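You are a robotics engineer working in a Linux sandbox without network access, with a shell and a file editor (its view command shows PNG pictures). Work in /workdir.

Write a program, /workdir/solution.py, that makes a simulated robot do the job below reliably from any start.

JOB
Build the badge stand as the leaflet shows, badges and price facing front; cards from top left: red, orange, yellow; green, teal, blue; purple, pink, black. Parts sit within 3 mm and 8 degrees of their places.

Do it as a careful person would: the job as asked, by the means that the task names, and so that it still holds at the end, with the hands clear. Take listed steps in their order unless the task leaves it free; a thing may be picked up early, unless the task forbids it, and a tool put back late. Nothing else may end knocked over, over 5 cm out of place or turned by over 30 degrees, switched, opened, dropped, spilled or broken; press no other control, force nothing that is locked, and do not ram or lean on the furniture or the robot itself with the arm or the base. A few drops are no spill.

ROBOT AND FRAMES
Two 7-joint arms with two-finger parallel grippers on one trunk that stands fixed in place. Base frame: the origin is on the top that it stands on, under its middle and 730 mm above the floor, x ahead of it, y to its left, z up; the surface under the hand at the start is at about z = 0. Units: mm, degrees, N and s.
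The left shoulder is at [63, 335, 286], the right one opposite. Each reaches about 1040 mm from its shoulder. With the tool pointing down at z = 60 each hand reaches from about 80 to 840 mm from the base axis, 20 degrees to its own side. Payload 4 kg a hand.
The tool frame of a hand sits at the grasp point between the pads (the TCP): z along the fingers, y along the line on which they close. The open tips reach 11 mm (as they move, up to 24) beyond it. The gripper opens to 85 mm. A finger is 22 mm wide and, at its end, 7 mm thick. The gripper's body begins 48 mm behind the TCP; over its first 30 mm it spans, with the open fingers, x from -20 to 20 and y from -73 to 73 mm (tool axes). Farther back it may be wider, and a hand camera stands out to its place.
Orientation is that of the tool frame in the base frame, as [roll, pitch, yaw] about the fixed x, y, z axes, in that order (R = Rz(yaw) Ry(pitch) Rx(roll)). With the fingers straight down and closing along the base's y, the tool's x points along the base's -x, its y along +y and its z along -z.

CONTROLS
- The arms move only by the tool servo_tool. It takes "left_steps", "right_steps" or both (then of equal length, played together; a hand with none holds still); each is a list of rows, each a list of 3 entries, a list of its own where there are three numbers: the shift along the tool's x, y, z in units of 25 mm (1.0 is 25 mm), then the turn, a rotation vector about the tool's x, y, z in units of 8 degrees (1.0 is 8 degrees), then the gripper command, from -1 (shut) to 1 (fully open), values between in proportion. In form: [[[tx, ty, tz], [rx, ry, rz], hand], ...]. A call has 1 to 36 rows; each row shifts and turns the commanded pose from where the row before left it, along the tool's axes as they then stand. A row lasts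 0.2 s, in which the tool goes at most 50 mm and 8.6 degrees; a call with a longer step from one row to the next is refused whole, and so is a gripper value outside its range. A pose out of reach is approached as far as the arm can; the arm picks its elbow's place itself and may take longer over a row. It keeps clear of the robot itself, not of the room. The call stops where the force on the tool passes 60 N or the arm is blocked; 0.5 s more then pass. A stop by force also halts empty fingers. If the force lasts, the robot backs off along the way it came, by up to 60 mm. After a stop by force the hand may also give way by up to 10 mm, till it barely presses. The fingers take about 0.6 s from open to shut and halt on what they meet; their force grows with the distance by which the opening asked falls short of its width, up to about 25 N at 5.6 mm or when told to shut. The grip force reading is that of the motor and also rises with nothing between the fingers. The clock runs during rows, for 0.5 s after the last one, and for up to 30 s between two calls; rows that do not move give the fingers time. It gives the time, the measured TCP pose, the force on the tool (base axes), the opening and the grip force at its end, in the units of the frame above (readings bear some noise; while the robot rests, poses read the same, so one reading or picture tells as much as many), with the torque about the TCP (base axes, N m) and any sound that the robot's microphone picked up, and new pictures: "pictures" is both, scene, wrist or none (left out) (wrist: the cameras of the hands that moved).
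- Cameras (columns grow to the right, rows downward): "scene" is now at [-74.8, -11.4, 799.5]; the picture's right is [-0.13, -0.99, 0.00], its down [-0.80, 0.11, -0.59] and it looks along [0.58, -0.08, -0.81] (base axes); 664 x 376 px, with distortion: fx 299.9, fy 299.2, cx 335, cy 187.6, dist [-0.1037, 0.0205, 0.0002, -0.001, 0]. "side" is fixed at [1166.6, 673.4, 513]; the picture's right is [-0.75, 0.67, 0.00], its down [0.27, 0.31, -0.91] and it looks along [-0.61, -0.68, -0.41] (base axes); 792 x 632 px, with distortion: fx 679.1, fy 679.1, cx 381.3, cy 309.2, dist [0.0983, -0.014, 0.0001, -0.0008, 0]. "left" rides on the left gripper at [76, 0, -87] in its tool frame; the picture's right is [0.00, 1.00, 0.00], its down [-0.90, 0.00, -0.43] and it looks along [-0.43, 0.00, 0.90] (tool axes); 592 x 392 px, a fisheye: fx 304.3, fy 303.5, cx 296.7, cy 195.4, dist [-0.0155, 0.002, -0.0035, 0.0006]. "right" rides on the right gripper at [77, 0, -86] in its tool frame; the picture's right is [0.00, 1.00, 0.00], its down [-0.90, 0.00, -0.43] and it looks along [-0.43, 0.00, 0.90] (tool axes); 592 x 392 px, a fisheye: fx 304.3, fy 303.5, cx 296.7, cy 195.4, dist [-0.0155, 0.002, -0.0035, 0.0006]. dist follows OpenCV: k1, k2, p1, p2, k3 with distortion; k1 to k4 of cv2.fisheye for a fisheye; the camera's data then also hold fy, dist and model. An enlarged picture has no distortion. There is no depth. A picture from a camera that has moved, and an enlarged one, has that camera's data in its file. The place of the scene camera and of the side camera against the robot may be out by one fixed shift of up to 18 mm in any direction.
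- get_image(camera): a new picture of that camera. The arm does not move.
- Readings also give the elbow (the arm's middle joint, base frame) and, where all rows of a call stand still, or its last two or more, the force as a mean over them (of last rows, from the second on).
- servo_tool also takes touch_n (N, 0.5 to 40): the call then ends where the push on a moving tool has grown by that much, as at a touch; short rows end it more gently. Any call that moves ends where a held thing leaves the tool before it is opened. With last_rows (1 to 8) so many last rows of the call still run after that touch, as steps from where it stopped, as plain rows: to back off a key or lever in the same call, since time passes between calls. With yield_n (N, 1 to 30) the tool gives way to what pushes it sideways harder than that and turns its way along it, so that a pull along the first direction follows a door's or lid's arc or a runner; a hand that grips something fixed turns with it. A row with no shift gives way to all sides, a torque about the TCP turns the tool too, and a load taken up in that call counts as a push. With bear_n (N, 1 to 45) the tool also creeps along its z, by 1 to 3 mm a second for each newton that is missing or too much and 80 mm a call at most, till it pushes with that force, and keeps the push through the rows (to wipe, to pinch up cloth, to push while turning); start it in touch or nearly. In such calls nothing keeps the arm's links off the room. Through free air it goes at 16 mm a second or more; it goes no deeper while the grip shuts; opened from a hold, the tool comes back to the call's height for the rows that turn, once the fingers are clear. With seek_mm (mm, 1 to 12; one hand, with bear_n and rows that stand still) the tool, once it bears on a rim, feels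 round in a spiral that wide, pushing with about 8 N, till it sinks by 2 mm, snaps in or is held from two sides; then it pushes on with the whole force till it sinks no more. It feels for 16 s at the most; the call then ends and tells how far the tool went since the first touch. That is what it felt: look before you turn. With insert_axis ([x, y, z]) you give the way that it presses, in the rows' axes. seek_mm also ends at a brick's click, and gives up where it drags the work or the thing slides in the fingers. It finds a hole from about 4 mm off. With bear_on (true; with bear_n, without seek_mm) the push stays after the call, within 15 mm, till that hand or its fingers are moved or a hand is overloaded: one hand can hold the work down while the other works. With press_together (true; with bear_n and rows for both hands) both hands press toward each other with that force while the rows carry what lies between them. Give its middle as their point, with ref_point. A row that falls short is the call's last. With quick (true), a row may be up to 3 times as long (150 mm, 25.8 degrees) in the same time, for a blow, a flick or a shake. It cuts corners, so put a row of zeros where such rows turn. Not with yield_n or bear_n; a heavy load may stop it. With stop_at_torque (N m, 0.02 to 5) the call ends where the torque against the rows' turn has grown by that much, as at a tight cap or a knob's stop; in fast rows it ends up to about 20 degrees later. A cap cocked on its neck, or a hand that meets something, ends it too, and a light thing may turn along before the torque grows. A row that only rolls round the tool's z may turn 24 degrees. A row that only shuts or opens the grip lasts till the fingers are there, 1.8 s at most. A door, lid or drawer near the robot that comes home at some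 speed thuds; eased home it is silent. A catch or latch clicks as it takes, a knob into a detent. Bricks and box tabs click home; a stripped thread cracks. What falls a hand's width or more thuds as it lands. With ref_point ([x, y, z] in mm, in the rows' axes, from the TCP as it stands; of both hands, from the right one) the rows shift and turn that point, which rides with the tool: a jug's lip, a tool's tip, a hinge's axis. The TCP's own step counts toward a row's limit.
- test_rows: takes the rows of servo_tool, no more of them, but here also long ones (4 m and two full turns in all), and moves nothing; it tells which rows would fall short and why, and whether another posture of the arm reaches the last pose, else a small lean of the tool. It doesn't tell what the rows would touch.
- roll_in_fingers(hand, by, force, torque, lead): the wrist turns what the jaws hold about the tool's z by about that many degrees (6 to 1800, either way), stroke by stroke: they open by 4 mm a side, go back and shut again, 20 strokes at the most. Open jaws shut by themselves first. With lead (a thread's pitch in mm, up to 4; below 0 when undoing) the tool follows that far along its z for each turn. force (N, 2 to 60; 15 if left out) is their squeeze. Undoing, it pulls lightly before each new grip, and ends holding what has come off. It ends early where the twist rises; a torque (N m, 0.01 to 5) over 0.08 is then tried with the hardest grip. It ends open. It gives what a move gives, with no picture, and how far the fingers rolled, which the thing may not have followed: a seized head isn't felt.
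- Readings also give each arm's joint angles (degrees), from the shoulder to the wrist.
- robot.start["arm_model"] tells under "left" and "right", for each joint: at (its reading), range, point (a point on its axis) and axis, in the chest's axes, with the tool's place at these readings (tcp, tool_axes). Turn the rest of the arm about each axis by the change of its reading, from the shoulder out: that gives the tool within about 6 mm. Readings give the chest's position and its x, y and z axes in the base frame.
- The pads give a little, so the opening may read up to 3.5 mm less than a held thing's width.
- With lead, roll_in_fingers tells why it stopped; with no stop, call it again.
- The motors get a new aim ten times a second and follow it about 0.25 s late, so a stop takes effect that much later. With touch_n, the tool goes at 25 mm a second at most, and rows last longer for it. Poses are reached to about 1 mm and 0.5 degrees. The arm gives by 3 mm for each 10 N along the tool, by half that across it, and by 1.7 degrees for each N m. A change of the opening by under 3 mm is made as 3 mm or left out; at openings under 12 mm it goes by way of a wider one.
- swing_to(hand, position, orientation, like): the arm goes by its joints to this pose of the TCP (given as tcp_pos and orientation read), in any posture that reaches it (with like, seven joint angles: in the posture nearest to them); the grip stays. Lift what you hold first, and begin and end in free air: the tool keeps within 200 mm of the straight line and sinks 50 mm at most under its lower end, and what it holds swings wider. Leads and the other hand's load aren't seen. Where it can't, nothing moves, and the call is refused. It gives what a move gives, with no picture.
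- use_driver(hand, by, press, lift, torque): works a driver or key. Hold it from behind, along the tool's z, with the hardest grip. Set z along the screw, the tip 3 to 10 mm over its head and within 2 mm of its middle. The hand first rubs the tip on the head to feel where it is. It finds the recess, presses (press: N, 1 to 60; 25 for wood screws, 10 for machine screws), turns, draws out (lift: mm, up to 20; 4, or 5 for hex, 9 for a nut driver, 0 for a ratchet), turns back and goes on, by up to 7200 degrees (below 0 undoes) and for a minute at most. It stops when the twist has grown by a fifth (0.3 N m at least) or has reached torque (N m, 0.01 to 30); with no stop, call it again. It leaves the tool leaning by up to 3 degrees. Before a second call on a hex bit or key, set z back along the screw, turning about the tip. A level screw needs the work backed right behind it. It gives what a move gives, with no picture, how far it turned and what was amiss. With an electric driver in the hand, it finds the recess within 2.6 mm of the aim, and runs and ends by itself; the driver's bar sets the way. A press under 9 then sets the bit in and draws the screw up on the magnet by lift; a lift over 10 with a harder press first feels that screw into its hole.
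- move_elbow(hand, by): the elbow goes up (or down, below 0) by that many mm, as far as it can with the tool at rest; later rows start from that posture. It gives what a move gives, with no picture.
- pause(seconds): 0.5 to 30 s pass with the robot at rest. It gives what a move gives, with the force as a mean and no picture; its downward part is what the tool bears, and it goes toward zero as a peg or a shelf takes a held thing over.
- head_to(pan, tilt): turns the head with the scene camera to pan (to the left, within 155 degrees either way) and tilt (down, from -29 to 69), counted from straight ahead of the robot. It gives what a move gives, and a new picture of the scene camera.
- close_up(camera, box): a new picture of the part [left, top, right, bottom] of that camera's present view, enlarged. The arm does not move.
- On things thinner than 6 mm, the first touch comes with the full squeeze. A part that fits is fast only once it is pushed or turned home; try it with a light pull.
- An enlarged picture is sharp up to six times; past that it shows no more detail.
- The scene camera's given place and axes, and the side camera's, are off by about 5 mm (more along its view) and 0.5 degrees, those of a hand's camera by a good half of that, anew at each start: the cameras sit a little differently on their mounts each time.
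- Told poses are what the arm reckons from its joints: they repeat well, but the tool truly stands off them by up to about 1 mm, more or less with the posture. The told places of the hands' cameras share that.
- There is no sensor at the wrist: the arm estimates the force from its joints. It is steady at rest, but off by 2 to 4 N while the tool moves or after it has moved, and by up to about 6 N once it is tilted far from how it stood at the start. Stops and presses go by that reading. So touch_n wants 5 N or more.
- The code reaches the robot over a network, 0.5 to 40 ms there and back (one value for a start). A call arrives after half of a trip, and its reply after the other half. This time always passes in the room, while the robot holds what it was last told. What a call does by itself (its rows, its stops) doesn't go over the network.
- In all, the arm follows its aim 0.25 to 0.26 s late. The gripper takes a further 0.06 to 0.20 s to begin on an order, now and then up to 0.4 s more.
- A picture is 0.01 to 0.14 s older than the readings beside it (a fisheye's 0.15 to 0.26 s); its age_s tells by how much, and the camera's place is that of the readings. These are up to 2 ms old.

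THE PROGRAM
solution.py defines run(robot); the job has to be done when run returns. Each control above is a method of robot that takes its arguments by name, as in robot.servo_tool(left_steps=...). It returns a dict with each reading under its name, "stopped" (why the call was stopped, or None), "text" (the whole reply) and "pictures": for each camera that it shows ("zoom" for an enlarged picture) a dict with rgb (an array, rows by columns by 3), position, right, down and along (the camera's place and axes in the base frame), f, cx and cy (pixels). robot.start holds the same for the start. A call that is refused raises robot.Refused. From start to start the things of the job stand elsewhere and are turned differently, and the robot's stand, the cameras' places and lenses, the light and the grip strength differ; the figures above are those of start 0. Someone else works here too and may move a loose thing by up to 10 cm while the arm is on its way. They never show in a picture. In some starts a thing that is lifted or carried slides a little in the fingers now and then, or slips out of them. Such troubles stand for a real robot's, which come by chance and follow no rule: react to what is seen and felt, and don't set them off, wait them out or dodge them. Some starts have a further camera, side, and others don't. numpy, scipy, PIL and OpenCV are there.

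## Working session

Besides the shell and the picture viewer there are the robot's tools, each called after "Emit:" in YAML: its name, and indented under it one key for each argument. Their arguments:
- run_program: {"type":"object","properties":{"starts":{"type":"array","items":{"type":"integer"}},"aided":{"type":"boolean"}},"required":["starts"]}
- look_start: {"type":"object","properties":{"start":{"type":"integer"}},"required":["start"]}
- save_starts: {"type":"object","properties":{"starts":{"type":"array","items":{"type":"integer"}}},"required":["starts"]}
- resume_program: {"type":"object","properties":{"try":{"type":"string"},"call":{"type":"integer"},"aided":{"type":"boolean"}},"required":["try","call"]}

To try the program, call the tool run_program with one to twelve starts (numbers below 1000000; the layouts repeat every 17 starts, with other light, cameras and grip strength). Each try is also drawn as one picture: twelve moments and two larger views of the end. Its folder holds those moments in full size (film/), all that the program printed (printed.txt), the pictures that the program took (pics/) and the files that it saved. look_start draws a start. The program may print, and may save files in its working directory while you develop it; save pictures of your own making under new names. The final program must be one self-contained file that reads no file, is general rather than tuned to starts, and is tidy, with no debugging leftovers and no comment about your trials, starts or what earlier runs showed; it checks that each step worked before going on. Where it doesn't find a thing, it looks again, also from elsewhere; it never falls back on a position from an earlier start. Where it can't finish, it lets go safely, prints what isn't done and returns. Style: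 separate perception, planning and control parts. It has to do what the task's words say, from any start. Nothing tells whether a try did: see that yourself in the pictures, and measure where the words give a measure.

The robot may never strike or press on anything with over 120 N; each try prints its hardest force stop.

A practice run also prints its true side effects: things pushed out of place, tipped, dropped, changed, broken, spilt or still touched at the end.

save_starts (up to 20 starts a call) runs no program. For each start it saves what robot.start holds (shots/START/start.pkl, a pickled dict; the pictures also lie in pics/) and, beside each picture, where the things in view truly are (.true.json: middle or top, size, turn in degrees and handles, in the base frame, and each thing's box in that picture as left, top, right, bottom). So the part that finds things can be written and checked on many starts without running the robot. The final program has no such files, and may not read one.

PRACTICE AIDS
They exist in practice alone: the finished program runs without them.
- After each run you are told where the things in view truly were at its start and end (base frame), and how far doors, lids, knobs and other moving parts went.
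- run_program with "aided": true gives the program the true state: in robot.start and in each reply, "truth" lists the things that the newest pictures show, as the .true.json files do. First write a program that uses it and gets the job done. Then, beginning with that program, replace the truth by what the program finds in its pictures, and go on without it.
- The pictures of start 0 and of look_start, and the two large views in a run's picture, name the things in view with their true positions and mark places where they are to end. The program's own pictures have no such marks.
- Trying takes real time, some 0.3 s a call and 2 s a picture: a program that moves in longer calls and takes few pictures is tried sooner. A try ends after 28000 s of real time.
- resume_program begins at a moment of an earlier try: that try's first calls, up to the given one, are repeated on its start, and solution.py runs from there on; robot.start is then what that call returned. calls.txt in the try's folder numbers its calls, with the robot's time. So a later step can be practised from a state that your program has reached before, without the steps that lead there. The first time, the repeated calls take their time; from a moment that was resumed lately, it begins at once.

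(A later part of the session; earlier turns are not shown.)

```bash
cd /workdir && wc -l src/* dev/*.py solution.py && cat src/g_job.py
```

```text
   115 src/a_geom.py
   233 src/b2_parts.py
   168 src/b_shape.py
   102 src/c2_search.py
   110 src/c2b_cloud.py
   239 src/c3_find.py
   229 src/c_fit.py
    99 src/d_kin.py
   444 src/e_plan.py
   166 src/f_control.py
   396 src/g_job.py
    88 dev/dims.py
    39 dev/dims2.py
    23 dev/drops.py
    22 dev/e1.py
    18 dev/e2.py
    50 dev/e3.py
    20 dev/e4.py
     9 dev/ed.py
    34 dev/lib0.py
    46 dev/lib1.py
    11 dev/mont.py
    17 dev/rec.py
    20 dev/refit.py
    10 dev/stat.py
    13 dev/t_cloud.py
    24 dev/t_find.py
    36 dev/t_find2.py
    16 dev/t_find3.py
    16 dev/t_hold.py
    22 dev/t_leaf.py
    49 dev/t_plan.py
    12 dev/t_rec.py
    31 dev/t_resc.py
     9 dev/t_x.py
   138 dev/trace.py
    16 dev/viz.py
    35 dev/x_cheek.py
    21 dev/x_edge.py
    39 dev/x_grip.py
  2462 solution.py
  5647 total
class Builder:
    """Builds the stand with both arms: one works while the other watches."""

    def __init__(self, robot):
        readings = dict(robot.start)
        self.arms = [Arm(robot, side, readings) for side in HANDS]
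        self.scene = None
        self.steps = []

    @property
    def seats(self):
        return [seat for step in self.steps for seat in step]

    def other(self, arm):
        return self.arms[arm is self.arms[0]]

    def picture(self, arm, points=None):
        return arm.picture([body for each in self.arms for body in each.bodies()], points)

    def close_ups(self, arm, scopes):
        """A close-up of each group of points, all from where the arm stands."""
        pictures = [self.picture(arm, points) for points in scopes]
        for picture in pictures:
            picture.stance = pictures[0].stance
        return pictures

    # ---- getting about ----

    def obstacles(self):
        return self.scene.bodies(*(arm.load for arm in self.arms)) if self.scene else []

    def reach(self, arm, *goals, rest=3):
        """Takes the arm to the first of the goals that it can get to, and returns that goal, or None."""
        for goal in goals:
            moves = passage(arm, self.other(arm), goal, self.obstacles())
            if moves is not None and not any(mover.journey(path, rest) for mover, path in moves if path):
                return goal
        return None

    def travel(self, arm, *goals, rest=3):
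        """Like reach, but if no goal can be had, it puts the arm's posture right and insists."""
        goal = self.reach(arm, *goals, rest=rest)
        if goal is None:
            for each in (self.other(arm), arm):
                self.reach(each, parked(each), rest=0)
            arm.swing(parked(arm))
            goal = self.reach(arm, *goals, rest=rest)
        if goal is None:
            raise Trouble(f"the {arm.side} arm finds no way")
        return goal

    # ---- looking round ----

    def sweep(self, stations):
        pictures = []
        for arm in self.arms:
            for x, y, z, heading in stations:
                self.reach(arm, arm.kin.eased(shift(x, arm.sign * y, z) @ tool_down(arm.sign * heading)))
                pictures.append(self.picture(arm))
            self.travel(arm, parked(arm), rest=0)
        return pictures

    def survey(self):
        """Finds the base and all the parts, looking again from elsewhere for what is lacking."""
        for arm in self.arms:
            arm.swing(parked(arm))
        pictures = []
        for stations in SWEEPS:
            pictures += self.sweep(stations)
            self.scene = self.scene or self.set_scene(pictures)
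            for _ in range(3 if self.scene else 0):
                self.scene.search(pictures)
                complete = not self.scene.lacking()
                self.inspect_sheets()
                if not self.scene.lacking():
                    self.scene.name_cards()
                    return
                if not complete:
                    break
        raise Trouble("not all parts are to be seen")

    def set_scene(self, pictures):
        """Finds the base and calibrates the hand cameras on it."""
        mounts = [arm.mount for arm in self.arms]
        base = find_base(pictures, mounts)
        if base is None:
            return None
        close = []
        for arm in self.arms:
            for heading, dip in ((-90, 70), (180, 85), (90, 80)):
                T = look_pose(base.pose[:3, 3], 290, arm.sign * heading, dip)
                if arm.kin.reaches(T) and self.reach(arm, T) is not None:
                    close.append(self.picture(arm, apply(base.pose, BASE.shape.corners * 1.15)))
            self.travel(arm, parked(arm), rest=0)
        calibrate(base, pictures + close, mounts)
        self.steps = leaflet_steps(base)
        return Scene(base, pictures)

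    def inspect_sheets(self):
        """Looks at the faces of the cards and the slate, and gives up those that can't be made out."""
        for sheet in self.scene.of(CARD, SLATE):
            for swing in (0, 25, -25, 180):
                unread = [part for part in self.scene.of(CARD, SLATE) if part.tint is None]
                if sheet not in unread:
                    break
                toward = sheet.pose[:3, 1] * np.sign(-sheet.pose[0, 1])
                near = [part for part in unread if gap(part.pose, sheet.pose)[0] < (120 if swing == 0 else 1)]
                points = np.vstack([part.corners() for part in near])
                target = (points.min(0) + points.max(0)) / 2
                heading = math.degrees(math.atan2(toward[1], toward[0])) + swing
                arm = self.arms[int(target[1] < 0)]
                poses = viewpoints(arm, target, self.scene.bodies(), [], heading + vec(0, 15, -15, 180),
                                   (52, 62), (280, 220))
                if self.reach(arm, *poses) is not None:
                    picture = self.picture(arm, points)
                    for part in near:
                        self.scene.inspect(part, picture)
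            if sheet in self.scene.parts and sheet.tint is None:
                self.scene.parts.remove(sheet)

    def look_round(self, target, points, count):
        """Close-ups of the points from several sides of the target."""
        pictures = []
        for arm, poses in ring_of_views(self.arms, target, self.obstacles(), count).items():
            for T in poses:
                arm.opening = 85.0
                if self.reach(arm, T) is not None:
                    pictures.append(self.picture(arm, points))
        return pictures

    def find_again(self, part, seat):
        """Looks for a mislaid part below where it was last known to be, and then farther off."""
        usual = [part.pose, part.anchor, seat.rest(), *(holder.pose for holder in part.holders)]
        last = vec(*part.middle[:2], 25)
        around = (130 + part.kind.foot[1, 0]) * np.array([X, Y, -X, -Y, Z / 2])
        for centre in (last, vec(*part.anchor[:2, 3], 25), *(last + 200 * way for way in (Y, -Y, X, -X))):
            pictures = self.look_round(centre, centre + around, 7)
            if len(pictures) > 2 and self.scene.recover(part, pictures, usual, centre):
                if seat.take(part) or part.stands or self.scene.tell_way_up(
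                        part, self.look_round(part.middle, (part.corners() - part.middle) * 1.2 + part.middle, 5)):
                    part.anchor = part.pose
                    return
        self.scene.parts.remove(part)
        raise Trouble(f"the {part.name} is not to be seen")

    # ---- one part ----

    def fill(self, seat):
        """Builds a part into the seat, starting afresh whenever it turns out to be somewhere else."""
        while seat.part is None and seat.tries < TRIES:
            try:
                self.install(self.fetch(seat), seat)
            except Mislaid as trouble:
                print(f"{trouble}; looking for it")
                seat.tries += 1
                self.find_again(trouble.part, seat)
                seat.take(trouble.part)

    def fetch(self, seat):
        """Picks up a part for the seat and returns the grip on it."""
        built = [each.part for each in self.seats]
        parts = [part for part in self.scene.parts if seat.suits(part) and part not in built]
        twins = [each for each in self.seats if each is not seat and not each.part and any(map(each.suits, parts))]
        grip = choose_part(self.arms, parts, seat, twins[0] if twins else None, self.scene)
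        if grip is None:
            return self.rescue(parts, seat)
        grip.part.pose = grip.part.pose @ turn(Z, grip.spin)
        self.pick(grip, seat)
        return grip

    def rescue(self, parts, seat):
        """Picks up a part that lies awkwardly and passes it to the other hand, whose grip it returns."""
        giver = choose_rescue(self.arms, parts, seat, self.scene)
        if giver is None:
            raise Trouble(f"there is no grip for the {seat.name}")
        arm, other, part = giver.arm, self.other(giver.arm), giver.part
        self.pick(giver)
        attitude = arm.aim
        if part.kind.printed:
            self.show(giver)
        giver.tool = inv(arm.hold)
        for taker, at in itertools.islice(hand_overs(giver, other, seat, self.scene), 5):
            other.opening = taker.opening
            waiting = standing_off(taker.turned(taker.spin), at, arm.bodies(giver.at(at)))
            if self.meet(arm, giver.at(at), waiting) and self.hand_over(giver, taker):
                self.post(taker, seat.goal(LOW_HOVER), seat.carriers())
                return taker
        self.set_down(arm, attitude)
        raise Mislaid(part, "could not be passed on")

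    def meet(self, arm, goal, other_goal):
        return self.reach(arm, goal) is not None and self.reach(self.other(arm), other_goal) is not None

    def show(self, grip):
        """Shows a held sheet's front to the other arm's camera, to learn which way up it is."""
        arm, part = grip.arm, grip.part
        if any(self.meet(arm, *poses) for poses in itertools.islice(showings(grip, self.other(arm), self.scene), 4)):
            if self.scene.tell_way_up(part, [self.picture(each, part.corners()) for each in self.arms]):
                arm.take(part, inv(arm.pose) @ part.pose)

    def hand_over(self, giver, taker):
        """Passes the part from one hand to the other, which waits close by; tells whether that worked."""
        part, waiting = giver.part, taker.arm.aim
        pictures = [self.picture(arm, part.corners()) for arm in self.arms]
        if not measure(pictures, part, (), held_poses(giver.arm), self.scene):
            return False
        spun = part.pose @ turn(Z, taker.spin)
        at = taker.at(spun)
        if taker.arm.move([at @ shift(z=-45)], 0, pace=15) or taker.arm.move([at], 2, pace=5, touch_n=8) or \
                not taker.arm.clasp(taker.width, False):
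            taker.arm.grip(taker.opening)
            taker.arm.move([waiting], pace=10)
            return False
        giver.arm.load = None
        giver.arm.grip(giver.opening)
        away = standing_off(giver, giver.arm.aim @ inv(giver.tool), taker.arm.bodies())
        giver.arm.move([giver.arm.aim @ shift(z=-20), away], pace=10)
        taker.arm.take(part, squared(inv(taker.arm.pose) @ spun, inv(taker.tool)))
        return True

    def post(self, grip, at, carriers=()):
        """Puts the other arm where it can watch the gripped part at that pose; returns all the places that would do."""
        observer = self.other(grip.arm)
        observer.opening = 85.0
        passing = [grip.at(raised(T, 60)) for T in (at, grip.part.pose)]
        lookouts = Lookouts(observer, grip, at, carriers, passing, self.scene.bodies(grip.part))
        self.travel(observer, *lookouts.best(), parked(observer))
        return lookouts

    def sight(self, grip, watched):
        """Measures the part that is about to be picked up; tells whether the pictures show it there."""
        part = grip.part
        points = part.corners()
        pictures = [self.picture(grip.arm, points)]
        trial = part.moved(part.pose)
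        free = {trial: STANDING_DOUBT if part.stands else doubt_at(inv(part.pose) @ shift(*part.middle), LYING_DOUBT)}
        if watched:
            pictures.append(self.picture(self.other(grip.arm), points))
            free[pictures[1].stance] = STANCE_DOUBT
        there = Fit(pictures, [trial], free, self.scene.bodies(part)).grade(trial) > BORNE_OUT
        if there:
            part.pose = trial.pose
        return there

    def pick(self, grip, seat=None):
        """Takes hold of the part and lifts it clear.  A part that lies loose is watched up to the last moment."""
        arm, part = grip.arm, grip.part
        loose = not part.stands
        if loose:
            self.post(grip, part.pose)
        at = grip.at(part.gripped)
        clear = part.bounds()[1][2] - at[2, 3] + fingertip(grip.width) + 10
        arm.opening = grip.opening
        hover = arm.kin.eased(backed(at, clear + (40 if loose else 20)))
        self.travel(arm, hover)
        try:
            if loose and arm.move([arm.kin.eased(backed(at, clear), 4)], 3, pace=5, touch_n=8):
                raise Mislaid(part, "is in the fingers' way")
            if not self.sight(grip, loose) and loose:
                raise Mislaid(part, "is not where it was")
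            at = grip.at(part.gripped)
            if arm.move([arm.kin.eased(backed(at, clear), 4)], 0, pace=15) or \
                    arm.move([backed(at, min(clear, LIFT)), at], 1, pace=5, touch_n=8):
                raise Mislaid(part, "is in the fingers' way")
            if not arm.clasp(grip.width, grip.delicate) or not (part.holders or self.sight(grip, True)):
                raise Mislaid(part, "is not rightly between the fingers")
            arm.take(part, squared(inv(arm.pose) @ part.gripped, inv(grip.tool)))
            if seat:
                self.post(grip, seat.goal(LOW_HOVER), seat.carriers())
            if arm.move([raised(arm.aim, LIFT)], 0, pace=5):
                raise Mislaid(part, "does not come up")
        except Mislaid:
            arm.load = None
            arm.grip(grip.opening)
            arm.move([backed(arm.aim, LIFT / 2), hover], pace=10)
            raise

    def install(self, grip, seat):
        """Carries the held part to its seat, sets it in, lets go and checks that it sits."""
        arm, part = grip.arm, grip.part
        self.travel(arm, seat.goal(HIGH_HOVER) @ inv(arm.hold))
        lookouts = self.post(grip, seat.goal(LOW_HOVER), seat.carriers())
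        for attempt in range(6):
            if self.line_up(arm, seat, lookouts, attempt):
                if self.press_home(arm, seat, attempt):
                    break
                arm.move([raised(arm.pose, HIGH_HOVER - seat.height(part))], 3, pace=4)
            self.travel(self.other(arm), *lookouts.best(), parked(self.other(arm)))
        else:
            self.set_down(arm, arm.aim)
            raise Mislaid(part, "did not go in")
        self.release(arm, grip.opening)
        part.pose = seat.rest()
        guesses = [(part.pose, seat.kind.play), (raised(part.pose, 3), seat.kind.play + SITTING_HIGH)]
        if not (measure(self.watch(arm, seat, part), part, seat.carriers(), guesses, self.scene) and seat.take(part)):
            raise Mislaid(part, "does not seem to sit right")

    def watch(self, worker, seat, part):
        """Close-ups by both hand cameras of where the part meets its seat."""
        return [picture for arm in (worker, self.other(worker)) for picture in self.close_ups(arm, seat.scopes(part))]

    def line_up(self, arm, seat, lookouts, attempt):
        """Brings the held part right over its seat, even if it slid in the fingers; tells whether it could be seen.

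        After a first rough measurement, the other arm looks from several places.
        """
        part, observer = arm.load, self.other(arm)
        for step in range(5):
            pictures, used = self.watch(arm, seat, part), [observer.aim]
            while step and len(used) < (3 if attempt else 2):
                if self.reach(observer, *lookouts.best(used)) is None:
                    break
                used.append(observer.aim)
                pictures += self.close_ups(observer, seat.scopes(part))
            seen = measure(pictures, part, seat.carriers(), held_poses(arm), self.scene)
            if seen:
                arm.correct(inv(arm.pose) @ part.pose)
                if step and (seat.miss(part.pose, LOW_HOVER) < (1.5, 1.5, 2.0)).all():
                    break
                arm.creep(seat.goal(LOW_HOVER) @ inv(arm.hold))
            elif step:
                break
        lookouts.spent += used
        return seen

    def press_home(self, arm, seat, attempt):
        """Lowers the part into its seat, feeling about wherever it stalls; tells whether it is home."""
        part, back, depth = arm.load, inv(arm.hold), seat.kind.depth
        level = seat.height(part)
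        for _ in range(3):
            heights = np.arange(-depth - 0.1, min(level, LOW_HOVER) - 0.5, 1.3)[::-1]
            arm.follow([seat.entering(h, back[0, 3]) @ back for h in heights], 2, touch_n=6)
            level = seat.height(part)
            if level < 1.3 - depth:
                break
            arm.follow([seat.entering(max(level + z, -depth), back[0, 3]) @ shift(x, y) @ back
                        for x, y, z in rosette(min(1.4 + 0.3 * attempt, 2.4))], touch_n=11)
            level, stalled = seat.height(part), level
            if level > stalled - 1.2:
                break
        return seat.height(part) + depth < (1.5 if attempt < 2 else 3.0)

    def release(self, arm, opening):
        """Takes the pressure off, opens the fingers and draws them clear."""
        arm.move([raised(arm.pose, 1.0)], 1)
        part, arm.load = arm.load, None
        arm.grip(opening)
        clear = part.bounds()[1][2] - arm.pose[2, 3] + fingertip(opening) + 12
        arm.move([raised(arm.aim, min(clear, LIFT)), arm.kin.eased(raised(arm.aim, clear), 6)], 3, pace=10)

    def set_down(self, arm, attitude):
        """Lowers the held part onto a free patch, or else onto what is below it, and lets go."""
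        self.reach(arm, *resting_places(arm, attitude, self.scene))
        arm.move([raised(arm.aim, -arm.load.bounds()[0][2] - 5)], 1, pace=4, touch_n=6)
        self.release(arm, min(arm.width + 12, 85))

    # ---- the whole job ----

    def build(self):
        """Fills the seats in the leaflet's order; one that fails gets another turn once its neighbours are in."""
        due = []
        for step in self.steps:
            due += step
            for seat in due * 2:
                if seat.part is None and all(seat.carriers()):
                    try:
                        self.fill(seat)
                    except Trouble as trouble:
                        print(trouble)
                        seat.tries += 1
                        self.stand_clear()

    def stand_clear(self):
        """Lets go of whatever is still held, and takes both hands away."""
        for arm in sorted(self.arms, key=lambda arm: arm.load is None):
            with contextlib.suppress(Trouble):
                if arm.load is not None:
                    self.set_down(arm, arm.aim)
            self.reach(arm, parked(arm))


TRIES = 8
SWEEPS = (((520, 290, 250, -90), (640, 110, 250, -90), (690, 230, 250, 180), (530, 210, 250, 180)),
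          ((420, 330, 270, -45), (650, 380, 230, -135), (420, 100, 330, -90), (720, 60, 200, 135)))


def run(robot):
    builder = Builder(robot)
    try:
        builder.survey()
        builder.build()
    except Trouble as trouble:
        print(trouble)
    builder.stand_clear()
    undone = [seat.name for seat in builder.seats if seat.part is None] if builder.seats else ["the whole stand"]
    print("not done: " + ", ".join(undone) if undone else "the stand is built")
```

```bash
cd /workdir && cat dev/drops.py dev/trace.py dev/build.sh dev/tr.sh dev/stat.py
```

```text
# dev only: open the fingers on purpose somewhere on the way, to practise the recovery
_rng=np.random.default_rng(int(abs(np.sum(np.array(range(1,4))))) )
_dropped={}
_IN=Builder.install
def _install(self,grip,seat):
    global _rng
    if not _dropped: _rng=np.random.default_rng(int(self.arms[0].robot.start['pictures']['left']['rgb'].sum())%100000);_dropped[0]=1
    arm=grip.arm
    if seat.name not in _dropped and _rng.random()<DROP_P.get(seat.kind.name,0):
        _dropped[seat.name]=1
        moves=passage(arm,self.other(arm),seat.goal(HIGH_HOVER)@inv(arm.hold),self.obstacles())
        if moves:
            for m,path in moves[:-1]: m.journey(path,2)
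            rows=arm.kin.rows(arm.aim,moves[-1][1],45.)
            k=int(_rng.integers(1,len(rows)));arm.follow(rows[:k],0)
            part,arm.load=arm.load,None;_say(' DROP',part.name,part.middle)
            arm.opening=min(85,grip.width+25);arm.follow(rows[k:k+2],4)
            raise Mislaid(part,'was dropped for practice')
    return _IN(self,grip,seat)
Builder.install=_install
DROP_P={'cheek':.35,'plain rail':.3,'drilled rail':.3,'card':.2,'dowel':.4,'header':.6,'price slate':.7}


import time as _time, pickle as _pickle, traceback as _tb
np.set_printoptions(suppress=True,precision=2,linewidth=250)
_log=open('trace.txt','w');_n=[0];_calls=[0];_b=[None]
def _say(*a):
    print(f'[{_calls[0]} t={_b[0].arms[0].readings["t"]:.0f}]' if _b[0] else '',*a,file=_log,flush=True)
def _overlay(pic,fit):
    im=np.clip((pic.rgb[...,::-1]/255.)**.8*255,0,255).astype(np.uint8).copy()
    for p in fit.sets:
        if p.picture is not pic: continue
        for a,c,mt in zip(*pic_ends(p),p.match):
            m=(a+c)/2;a=m+(a-m)*.4;c=m+(c-m)*.4
            cv2.line(im,tuple(int(v) for v in a*16),tuple(int(v) for v in c*16),(255,0,255) if mt>.3 else (255,255,0),1,cv2.LINE_AA,4)
    return np.pad(im,((0,592-im.shape[0]),(0,0),(0,0)))
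def pic_ends(p): return p.ends
def _slim(d): return dict(d,rgb=None,jpg=cv2.imencode('.jpg',np.asarray(d['rgb']),[1,96])[1])
def _kn(b): return next((k.name for k in (*KIT,BASE) if k.shape is b.shape),b.name)
_F=Fit.__init__
def _finit(self,pictures,bodies,free,others=(),starts=24):
    quiet=len({id(p.stance) for p in pictures})>4 or starts==12
    if not quiet:
        before={b:b.pose.copy() for b in free}
        st=dict(pics=[dict(data=_slim(p.data),stance=p.stance.pose.copy(),mount=p.mount.pose.copy(),screens=[(s.shape.boxes,s.pose) for s in p.screens]) for p in pictures],
                bodies=[(_kn(b),b.pose.copy(),free.get(b)) for b in bodies],stances=[free.get(p.stance) for p in pictures],
                others=[(getattr(b,'kind',b).name,b.pose.copy(),b.shape.boxes) for b in others if b not in bodies])
    _F(self,pictures,bodies,free,others,starts)
    if quiet: return
    _n[0]+=1
    _pickle.dump(st,open(f'f{_n[0]:03d}.pkl','wb'))
    cv2.imwrite(f'f{_n[0]:03d}.jpg',np.hstack([_overlay(p,self) for p in pictures]),[1,85])
    _say(f'  fit{_n[0]}',' | '.join(f'{b.name[:6]} s={self.support(b):.2f}/{self.shown(b)} x={self.support(b,X):.2f} z={self.support(b,Z):.2f}'+f' m={self.merit(b):.0f}'+(f' d={untwist(inv(before[b])@b.pose)}' if b in before and i==0 else '') for i,b in enumerate(bodies)),
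         *[f'st={untwist(inv(before[p.stance])@p.stance.pose)[:3]}' for p in {id(p.stance):p for p in pictures}.values() if p.stance in before])
Fit.__init__=_finit
_P=Picture.__init__
def _pinit(self,data,mount=None,screens=()):
    _P(self,data,mount,screens);self.data=data
    if _b[0]: _calls[0]+=1
Picture.__init__=_pinit
_C=Arm.call
def _call(self,action,*a,**k):
    _calls[0]+=1;r=_C(self,action,*a,**k)
    if 'by' in k or 'like' in k: _say('  ELBOW' if 'by' in k else '  SWING',self.side,np.array(self.read('joint angles')).round(0),self.kin.posture(self.pose).round(0))
    if r: _say('  call',self.side,'stop:',r and r[:60],'pos',self.pose[:3,3],'F',np.array(self.read('ft_force')),'w',self.read('gripper_width'))
    t=self.readings.get('text','')
    for l in t.splitlines():
        if any(w in l.lower() for w in('sound','heard','thud','click','short','microphone')): _say('  text:',l[:200])
    return r
Arm.call=_call
def _wrap(cls,name,post=None,pre=None):
    f=getattr(cls,name)
    def w(self,*a,**k):
        if pre: pre(self,*a,**k)
        try: r=f(self,*a,**k)
        except Trouble as e:
            _say('TROUBLE in',name,type(e).__name__,e);raise
        if post: post(self,r,*a,**k)
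        return r
    setattr(cls,name,w)
_wrap(Builder,'__init__',lambda s,r,*a:_b.__setitem__(0,s))
_wrap(Builder,'survey',lambda s,r:_say('SURVEY',[untwist(a.mount.pose) for a in s.arms],s.scene.base.pose[:3,3],' '.join(f'{p.name}({p.pose[0,3]:.0f},{p.pose[1,3]:.0f},{p.pose[2,3]:.0f},{yaw_of(p.pose):.0f})' for p in s.scene.parts)))
_wrap(Builder,'fill',pre=lambda s,seat:(_snapshot(s,f'seat{s.seats.index(seat):02d}'+'b'*seat.tries),_say('SEAT',seat.name)),post=lambda s,r,seat:_say('DONE',seat.name,untwist(inv(seat.rest())@seat.part.pose) if seat.part else None,_true_near(seat.part) if seat.part else ''))
_wrap(Builder,'pick',pre=lambda s,g,*a:_say(' pick',g.arm.side,g.part.pose[:3,3],'tool',g.tool[:3,3],'lean',round(180-tilt_of(g.at(g.part.gripped))),'w',g.width,'open',g.opening),
      post=lambda s,r,g,*a:_say('  held w',g.arm.read('gripper_width'),'f',g.arm.read('finger_force'),'J',np.array(g.arm.read('joint angles')).round(0)))
_M=measure
def measure(pictures,part,carriers,guesses,scene):
    r=_M(pictures,part,carriers,guesses,scene)
    seat=next((x for x in _b[0].seats if not x.part and x.suits(part)),None)
    _say('   err',r,len(pictures),untwist(inv(seat.goal(0))@part.pose) if seat else part.pose[:3,3]);return r
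_wrap(Builder,'press_home',lambda s,r,a,seat,n:_say('  pressed',n,r,untwist(inv(seat.goal(0))@a.load.pose) if a.load else None,'F',np.array(a.read('ft_force'))))
_wrap(Builder,'reach',lambda s,r,a,*g,**k:r is None and _say('  NOREACH',a.side,len(g)))
_wrap(Builder,'install');_wrap(Builder,'set_down',pre=lambda s,*a:_say(' SETDOWN'))
_wrap(Builder,'rescue',pre=lambda s,*a:_say(' RESCUE'));_wrap(Builder,'show',lambda s,r,g:_say('  shown',g.part.pose[:3,2],'hold',untwist(g.arm.hold@g.tool)))
_wrap(Builder,'hand_over',lambda s,r,g,t:_say('  HANDED',r,t.arm.side,t.tool[:3,3],t.tool[:3,2],'w',t.arm.width,'F',np.array(t.arm.read('ft_force'))))
_wrap(Arm,'clasp',lambda s,r,w,d:(d or not r) and _say('  clasp',r,w,s.width,s.read('finger_force')))
_L=likeliest
def likeliest(pictures,part,guesses,spread,scene):
    _tr.clear();r=_L(pictures,part,guesses,spread,scene);_say('   likeliest',len(pictures),r and (round(r.merit),round(r.grade,2),apply(r.poses[0],part.kind.middle)),*_tr[:40]);return r
_tr=[];_TP=try_pose
def try_pose(*a):
    r=_TP(*a);_tr.append(f'{r.merit:.0f}/{r.grade:.2f}');return r
_wrap(Scene,'tell_way_up',lambda s,r,p,pics:_say('  wayup',r,'y',p.pose[:3,1],'z',p.pose[:3,2]),lambda S,p,pics:_pickle.dump(dict(scene=_state(S),part=S.parts.index(p),pics=_pics(pics),truth=dict(_truth.get('all',{}))),open(f'way{_calls[0]}.pkl','wb')))
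_wrap(Builder,'find_again',pre=lambda s,p,seat:(_snapshot(s,f'lost{_calls[0]}',(s.scene.parts.index(p),s.seats.index(seat))),_say(' LOOKING for',p.name,p.pose[:3,3],f'lost{_calls[0]}')),post=lambda s,r,p,seat:_say(' FOUND',p.name,p.middle,'x',p.pose[:3,0],'z',p.pose[:3,2],_true_near(p)))
def _pics(pics): return [dict(data=p.data,stance=p.stance.pose.copy(),mount=p.mount.pose.copy(),screens=[(x.shape.boxes,x.pose) for x in p.screens]) for p in pics]
def _state(S): return dict(base=S.base.pose,mat=(S.mat.shape.boxes,S.mat.pose),fixtures=[f.pose for f in S.fixtures],
        parts=[(p.kind.name,p.name,p.pose,[h.pose for h in p.holders],p.tint,p.anchor) for p in S.parts])
def _scene(st):
    K={k.name:k for k in KIT};S=Scene.__new__(Scene);S.base=Part(BASE,st['base']);S.mistaken=[];S.parts=[]
    sh=Shape();sh.boxes=st['mat'][0];S.mat=Body('mat',sh,st['mat'][1]);S.ground=[S.mat,Body('table',block((-200,-1000,-40),(1200,1000,0)),np.eye(4))]
    S.fixtures=[Part(LEAFLET,T) for T in st['fixtures']]
    for k,n,T,hs,tint,por in st['parts']:
        p=Part(K[k],T);p.name,p.tint,p.anchor=n,tint,T if por is None else por
        for h,H in zip(p.holders,hs): h.pose=H
        S.parts.append(p)
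    return S
def _snapshot(s,name,lost=None):
    r=s.arms[0].robot
    _pickle.dump(dict(scene=_state(s.scene),call=_calls[0],lost=lost,seats=[s.scene.parts.index(x.part) if x.part else None for x in s.seats],
        arms=[(a.aim,a.opening,a.mount.pose) for a in s.arms],readings={k:v for k,v in s.arms[0].readings.items() if k not in('pictures','truth')},
        start={k:(v if k!='pictures' else {c:v[c] for c in HANDS}) for k,v in r.start.items() if k!='truth'}),open(name+'.pkl','wb'))
def _restore(robot,st):
    class R:
        start=st['start'];Refused=getattr(robot,'Refused',None)
        def __getattr__(s,n): return getattr(robot,n)
    b=Builder(R());b.arms[0].readings.update(st['readings']);b.scene=_scene(st['scene']);b.steps=leaflet_steps(b.scene.base);_calls[0]=st['call']
    for x,i in zip(b.seats,st['seats']): x.part=None if i is None else b.scene.parts[i]
    for a,(aim,op,m) in zip(b.arms,st['arms']): a.aim,a.opening,a.mount.pose=aim,op,m
    return b
def _dump_recover(S,p,pics,usual,region):
    _pickle.dump(dict(scene=_state(S),part=S.parts.index(p),pics=_pics(pics),usual=usual,region=region,truth=dict(_truth.get('all',{}))),open(f'rec{_calls[0]}.pkl','wb'))
_wrap(Scene,'recover',lambda s,r,*a:_say('  recover',r),_dump_recover)
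_truth={}
def _dump_search(s,pics):
    _pickle.dump(dict(base=s.base.pose,pics=[dict(data=p.data,stance=p.stance.pose.copy(),mount=p.mount.pose.copy(),screens=[(x.shape.boxes,x.pose) for x in p.screens]) for p in pics]),open('search.pkl','wb'))
_wrap(Scene,'search',lambda s,r,pics:_say('SEARCH lacking',s.lacking(),len(pics)),_dump_search)
_wrap(Scene,'inspect',lambda s,r,p,pic:_say('   inspect',p.name,p.pose[:2,3],round(yaw_of(p.pose)),p.tint,'' if p in s.parts else 'MISTAKEN'))
class _Spy:
    def __init__(s,r): s.r=r;s.start=r.start;s.Refused=r.Refused
    def __getattr__(s,n):
        f=getattr(s.r,n)
        def g(**k):
            out=f(**k);_truth['now']=out.get('truth') or _truth.get('now')
            if n in('close_up','get_image'):
                for t in out.get('truth') or []: _truth.setdefault('all',{})[t['name']]=t
            return out
        return g
def _true_near(p):
    c=p.corners().mean(0);ts=_truth.get('now') or []
    if isinstance(ts,dict): ts=[t for v in ts.values() for t in (v['things'] if isinstance(v,dict) else v)]
    ts=[t for t in ts if 'centre' in t]
    if not ts: return ''
    t=min(ts,key=lambda t:np.linalg.norm(c-t['centre']));return f"TRUE {t['name']} {t['centre']} yaw {t['yaw']} tilt {t['tilt']} z {t.get('foot_top_z')}"
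_run=run
def run(robot):
    t=_time.time()
    try: _run(_Spy(robot))
    except Exception: _say(_tb.format_exc());print(_tb.format_exc()[-600:])
    _say('END real',round(_time.time()-t),'cpu',round(_time.process_time()))
#!/bin/bash
cd /workdir; cat $(ls src/*.py | sort -t/ -k2,2 | python3 -c "
import sys
o='a_geom b_shape b2_parts c_fit c2_search c2b_cloud c3_find d_kin e_plan f_control g_job'.split()
have=set(l.strip() for l in sys.stdin)
print(' '.join(f'src/{n}.py' for n in o if f'src/{n}.py' in have))") "$@" > solution.py
#!/bin/bash
# tr.sh run from to
awk -v a="$2" -v b="$3" '{n=$1; gsub(/\[/,"",n); if (n+0>=a && n+0<=b) print}' /workdir/runs/$1/trace.txt | cut -c1-${4:-230}
import sys,glob,re,collections
for f in sorted(glob.glob(f'/workdir/runs/{sys.argv[1]}_*/trace.txt')):
    out=[];seat=None
    for l in open(f):
        if ' SEAT ' in l: seat=l.split('SEAT ')[1].strip();out.append([seat,''])
        m=re.search(r'pressed (\d) (\w+) \[\s*(\S+)\s+(\S+)\s+(\S+)',l)
        if m: out[-1][1]+=('+' if m[2]=='True' else f'({float(m[5]):.0f})')
        if 'err False' in l: out[-1][1]+='?'
        if 'LOOKING' in l: out[-1][1]+='L'
    print(f.split('/')[-2],len(out),'; '.join(f'{a}:{b[:60]}' for a,b in out if b!='+'))
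```

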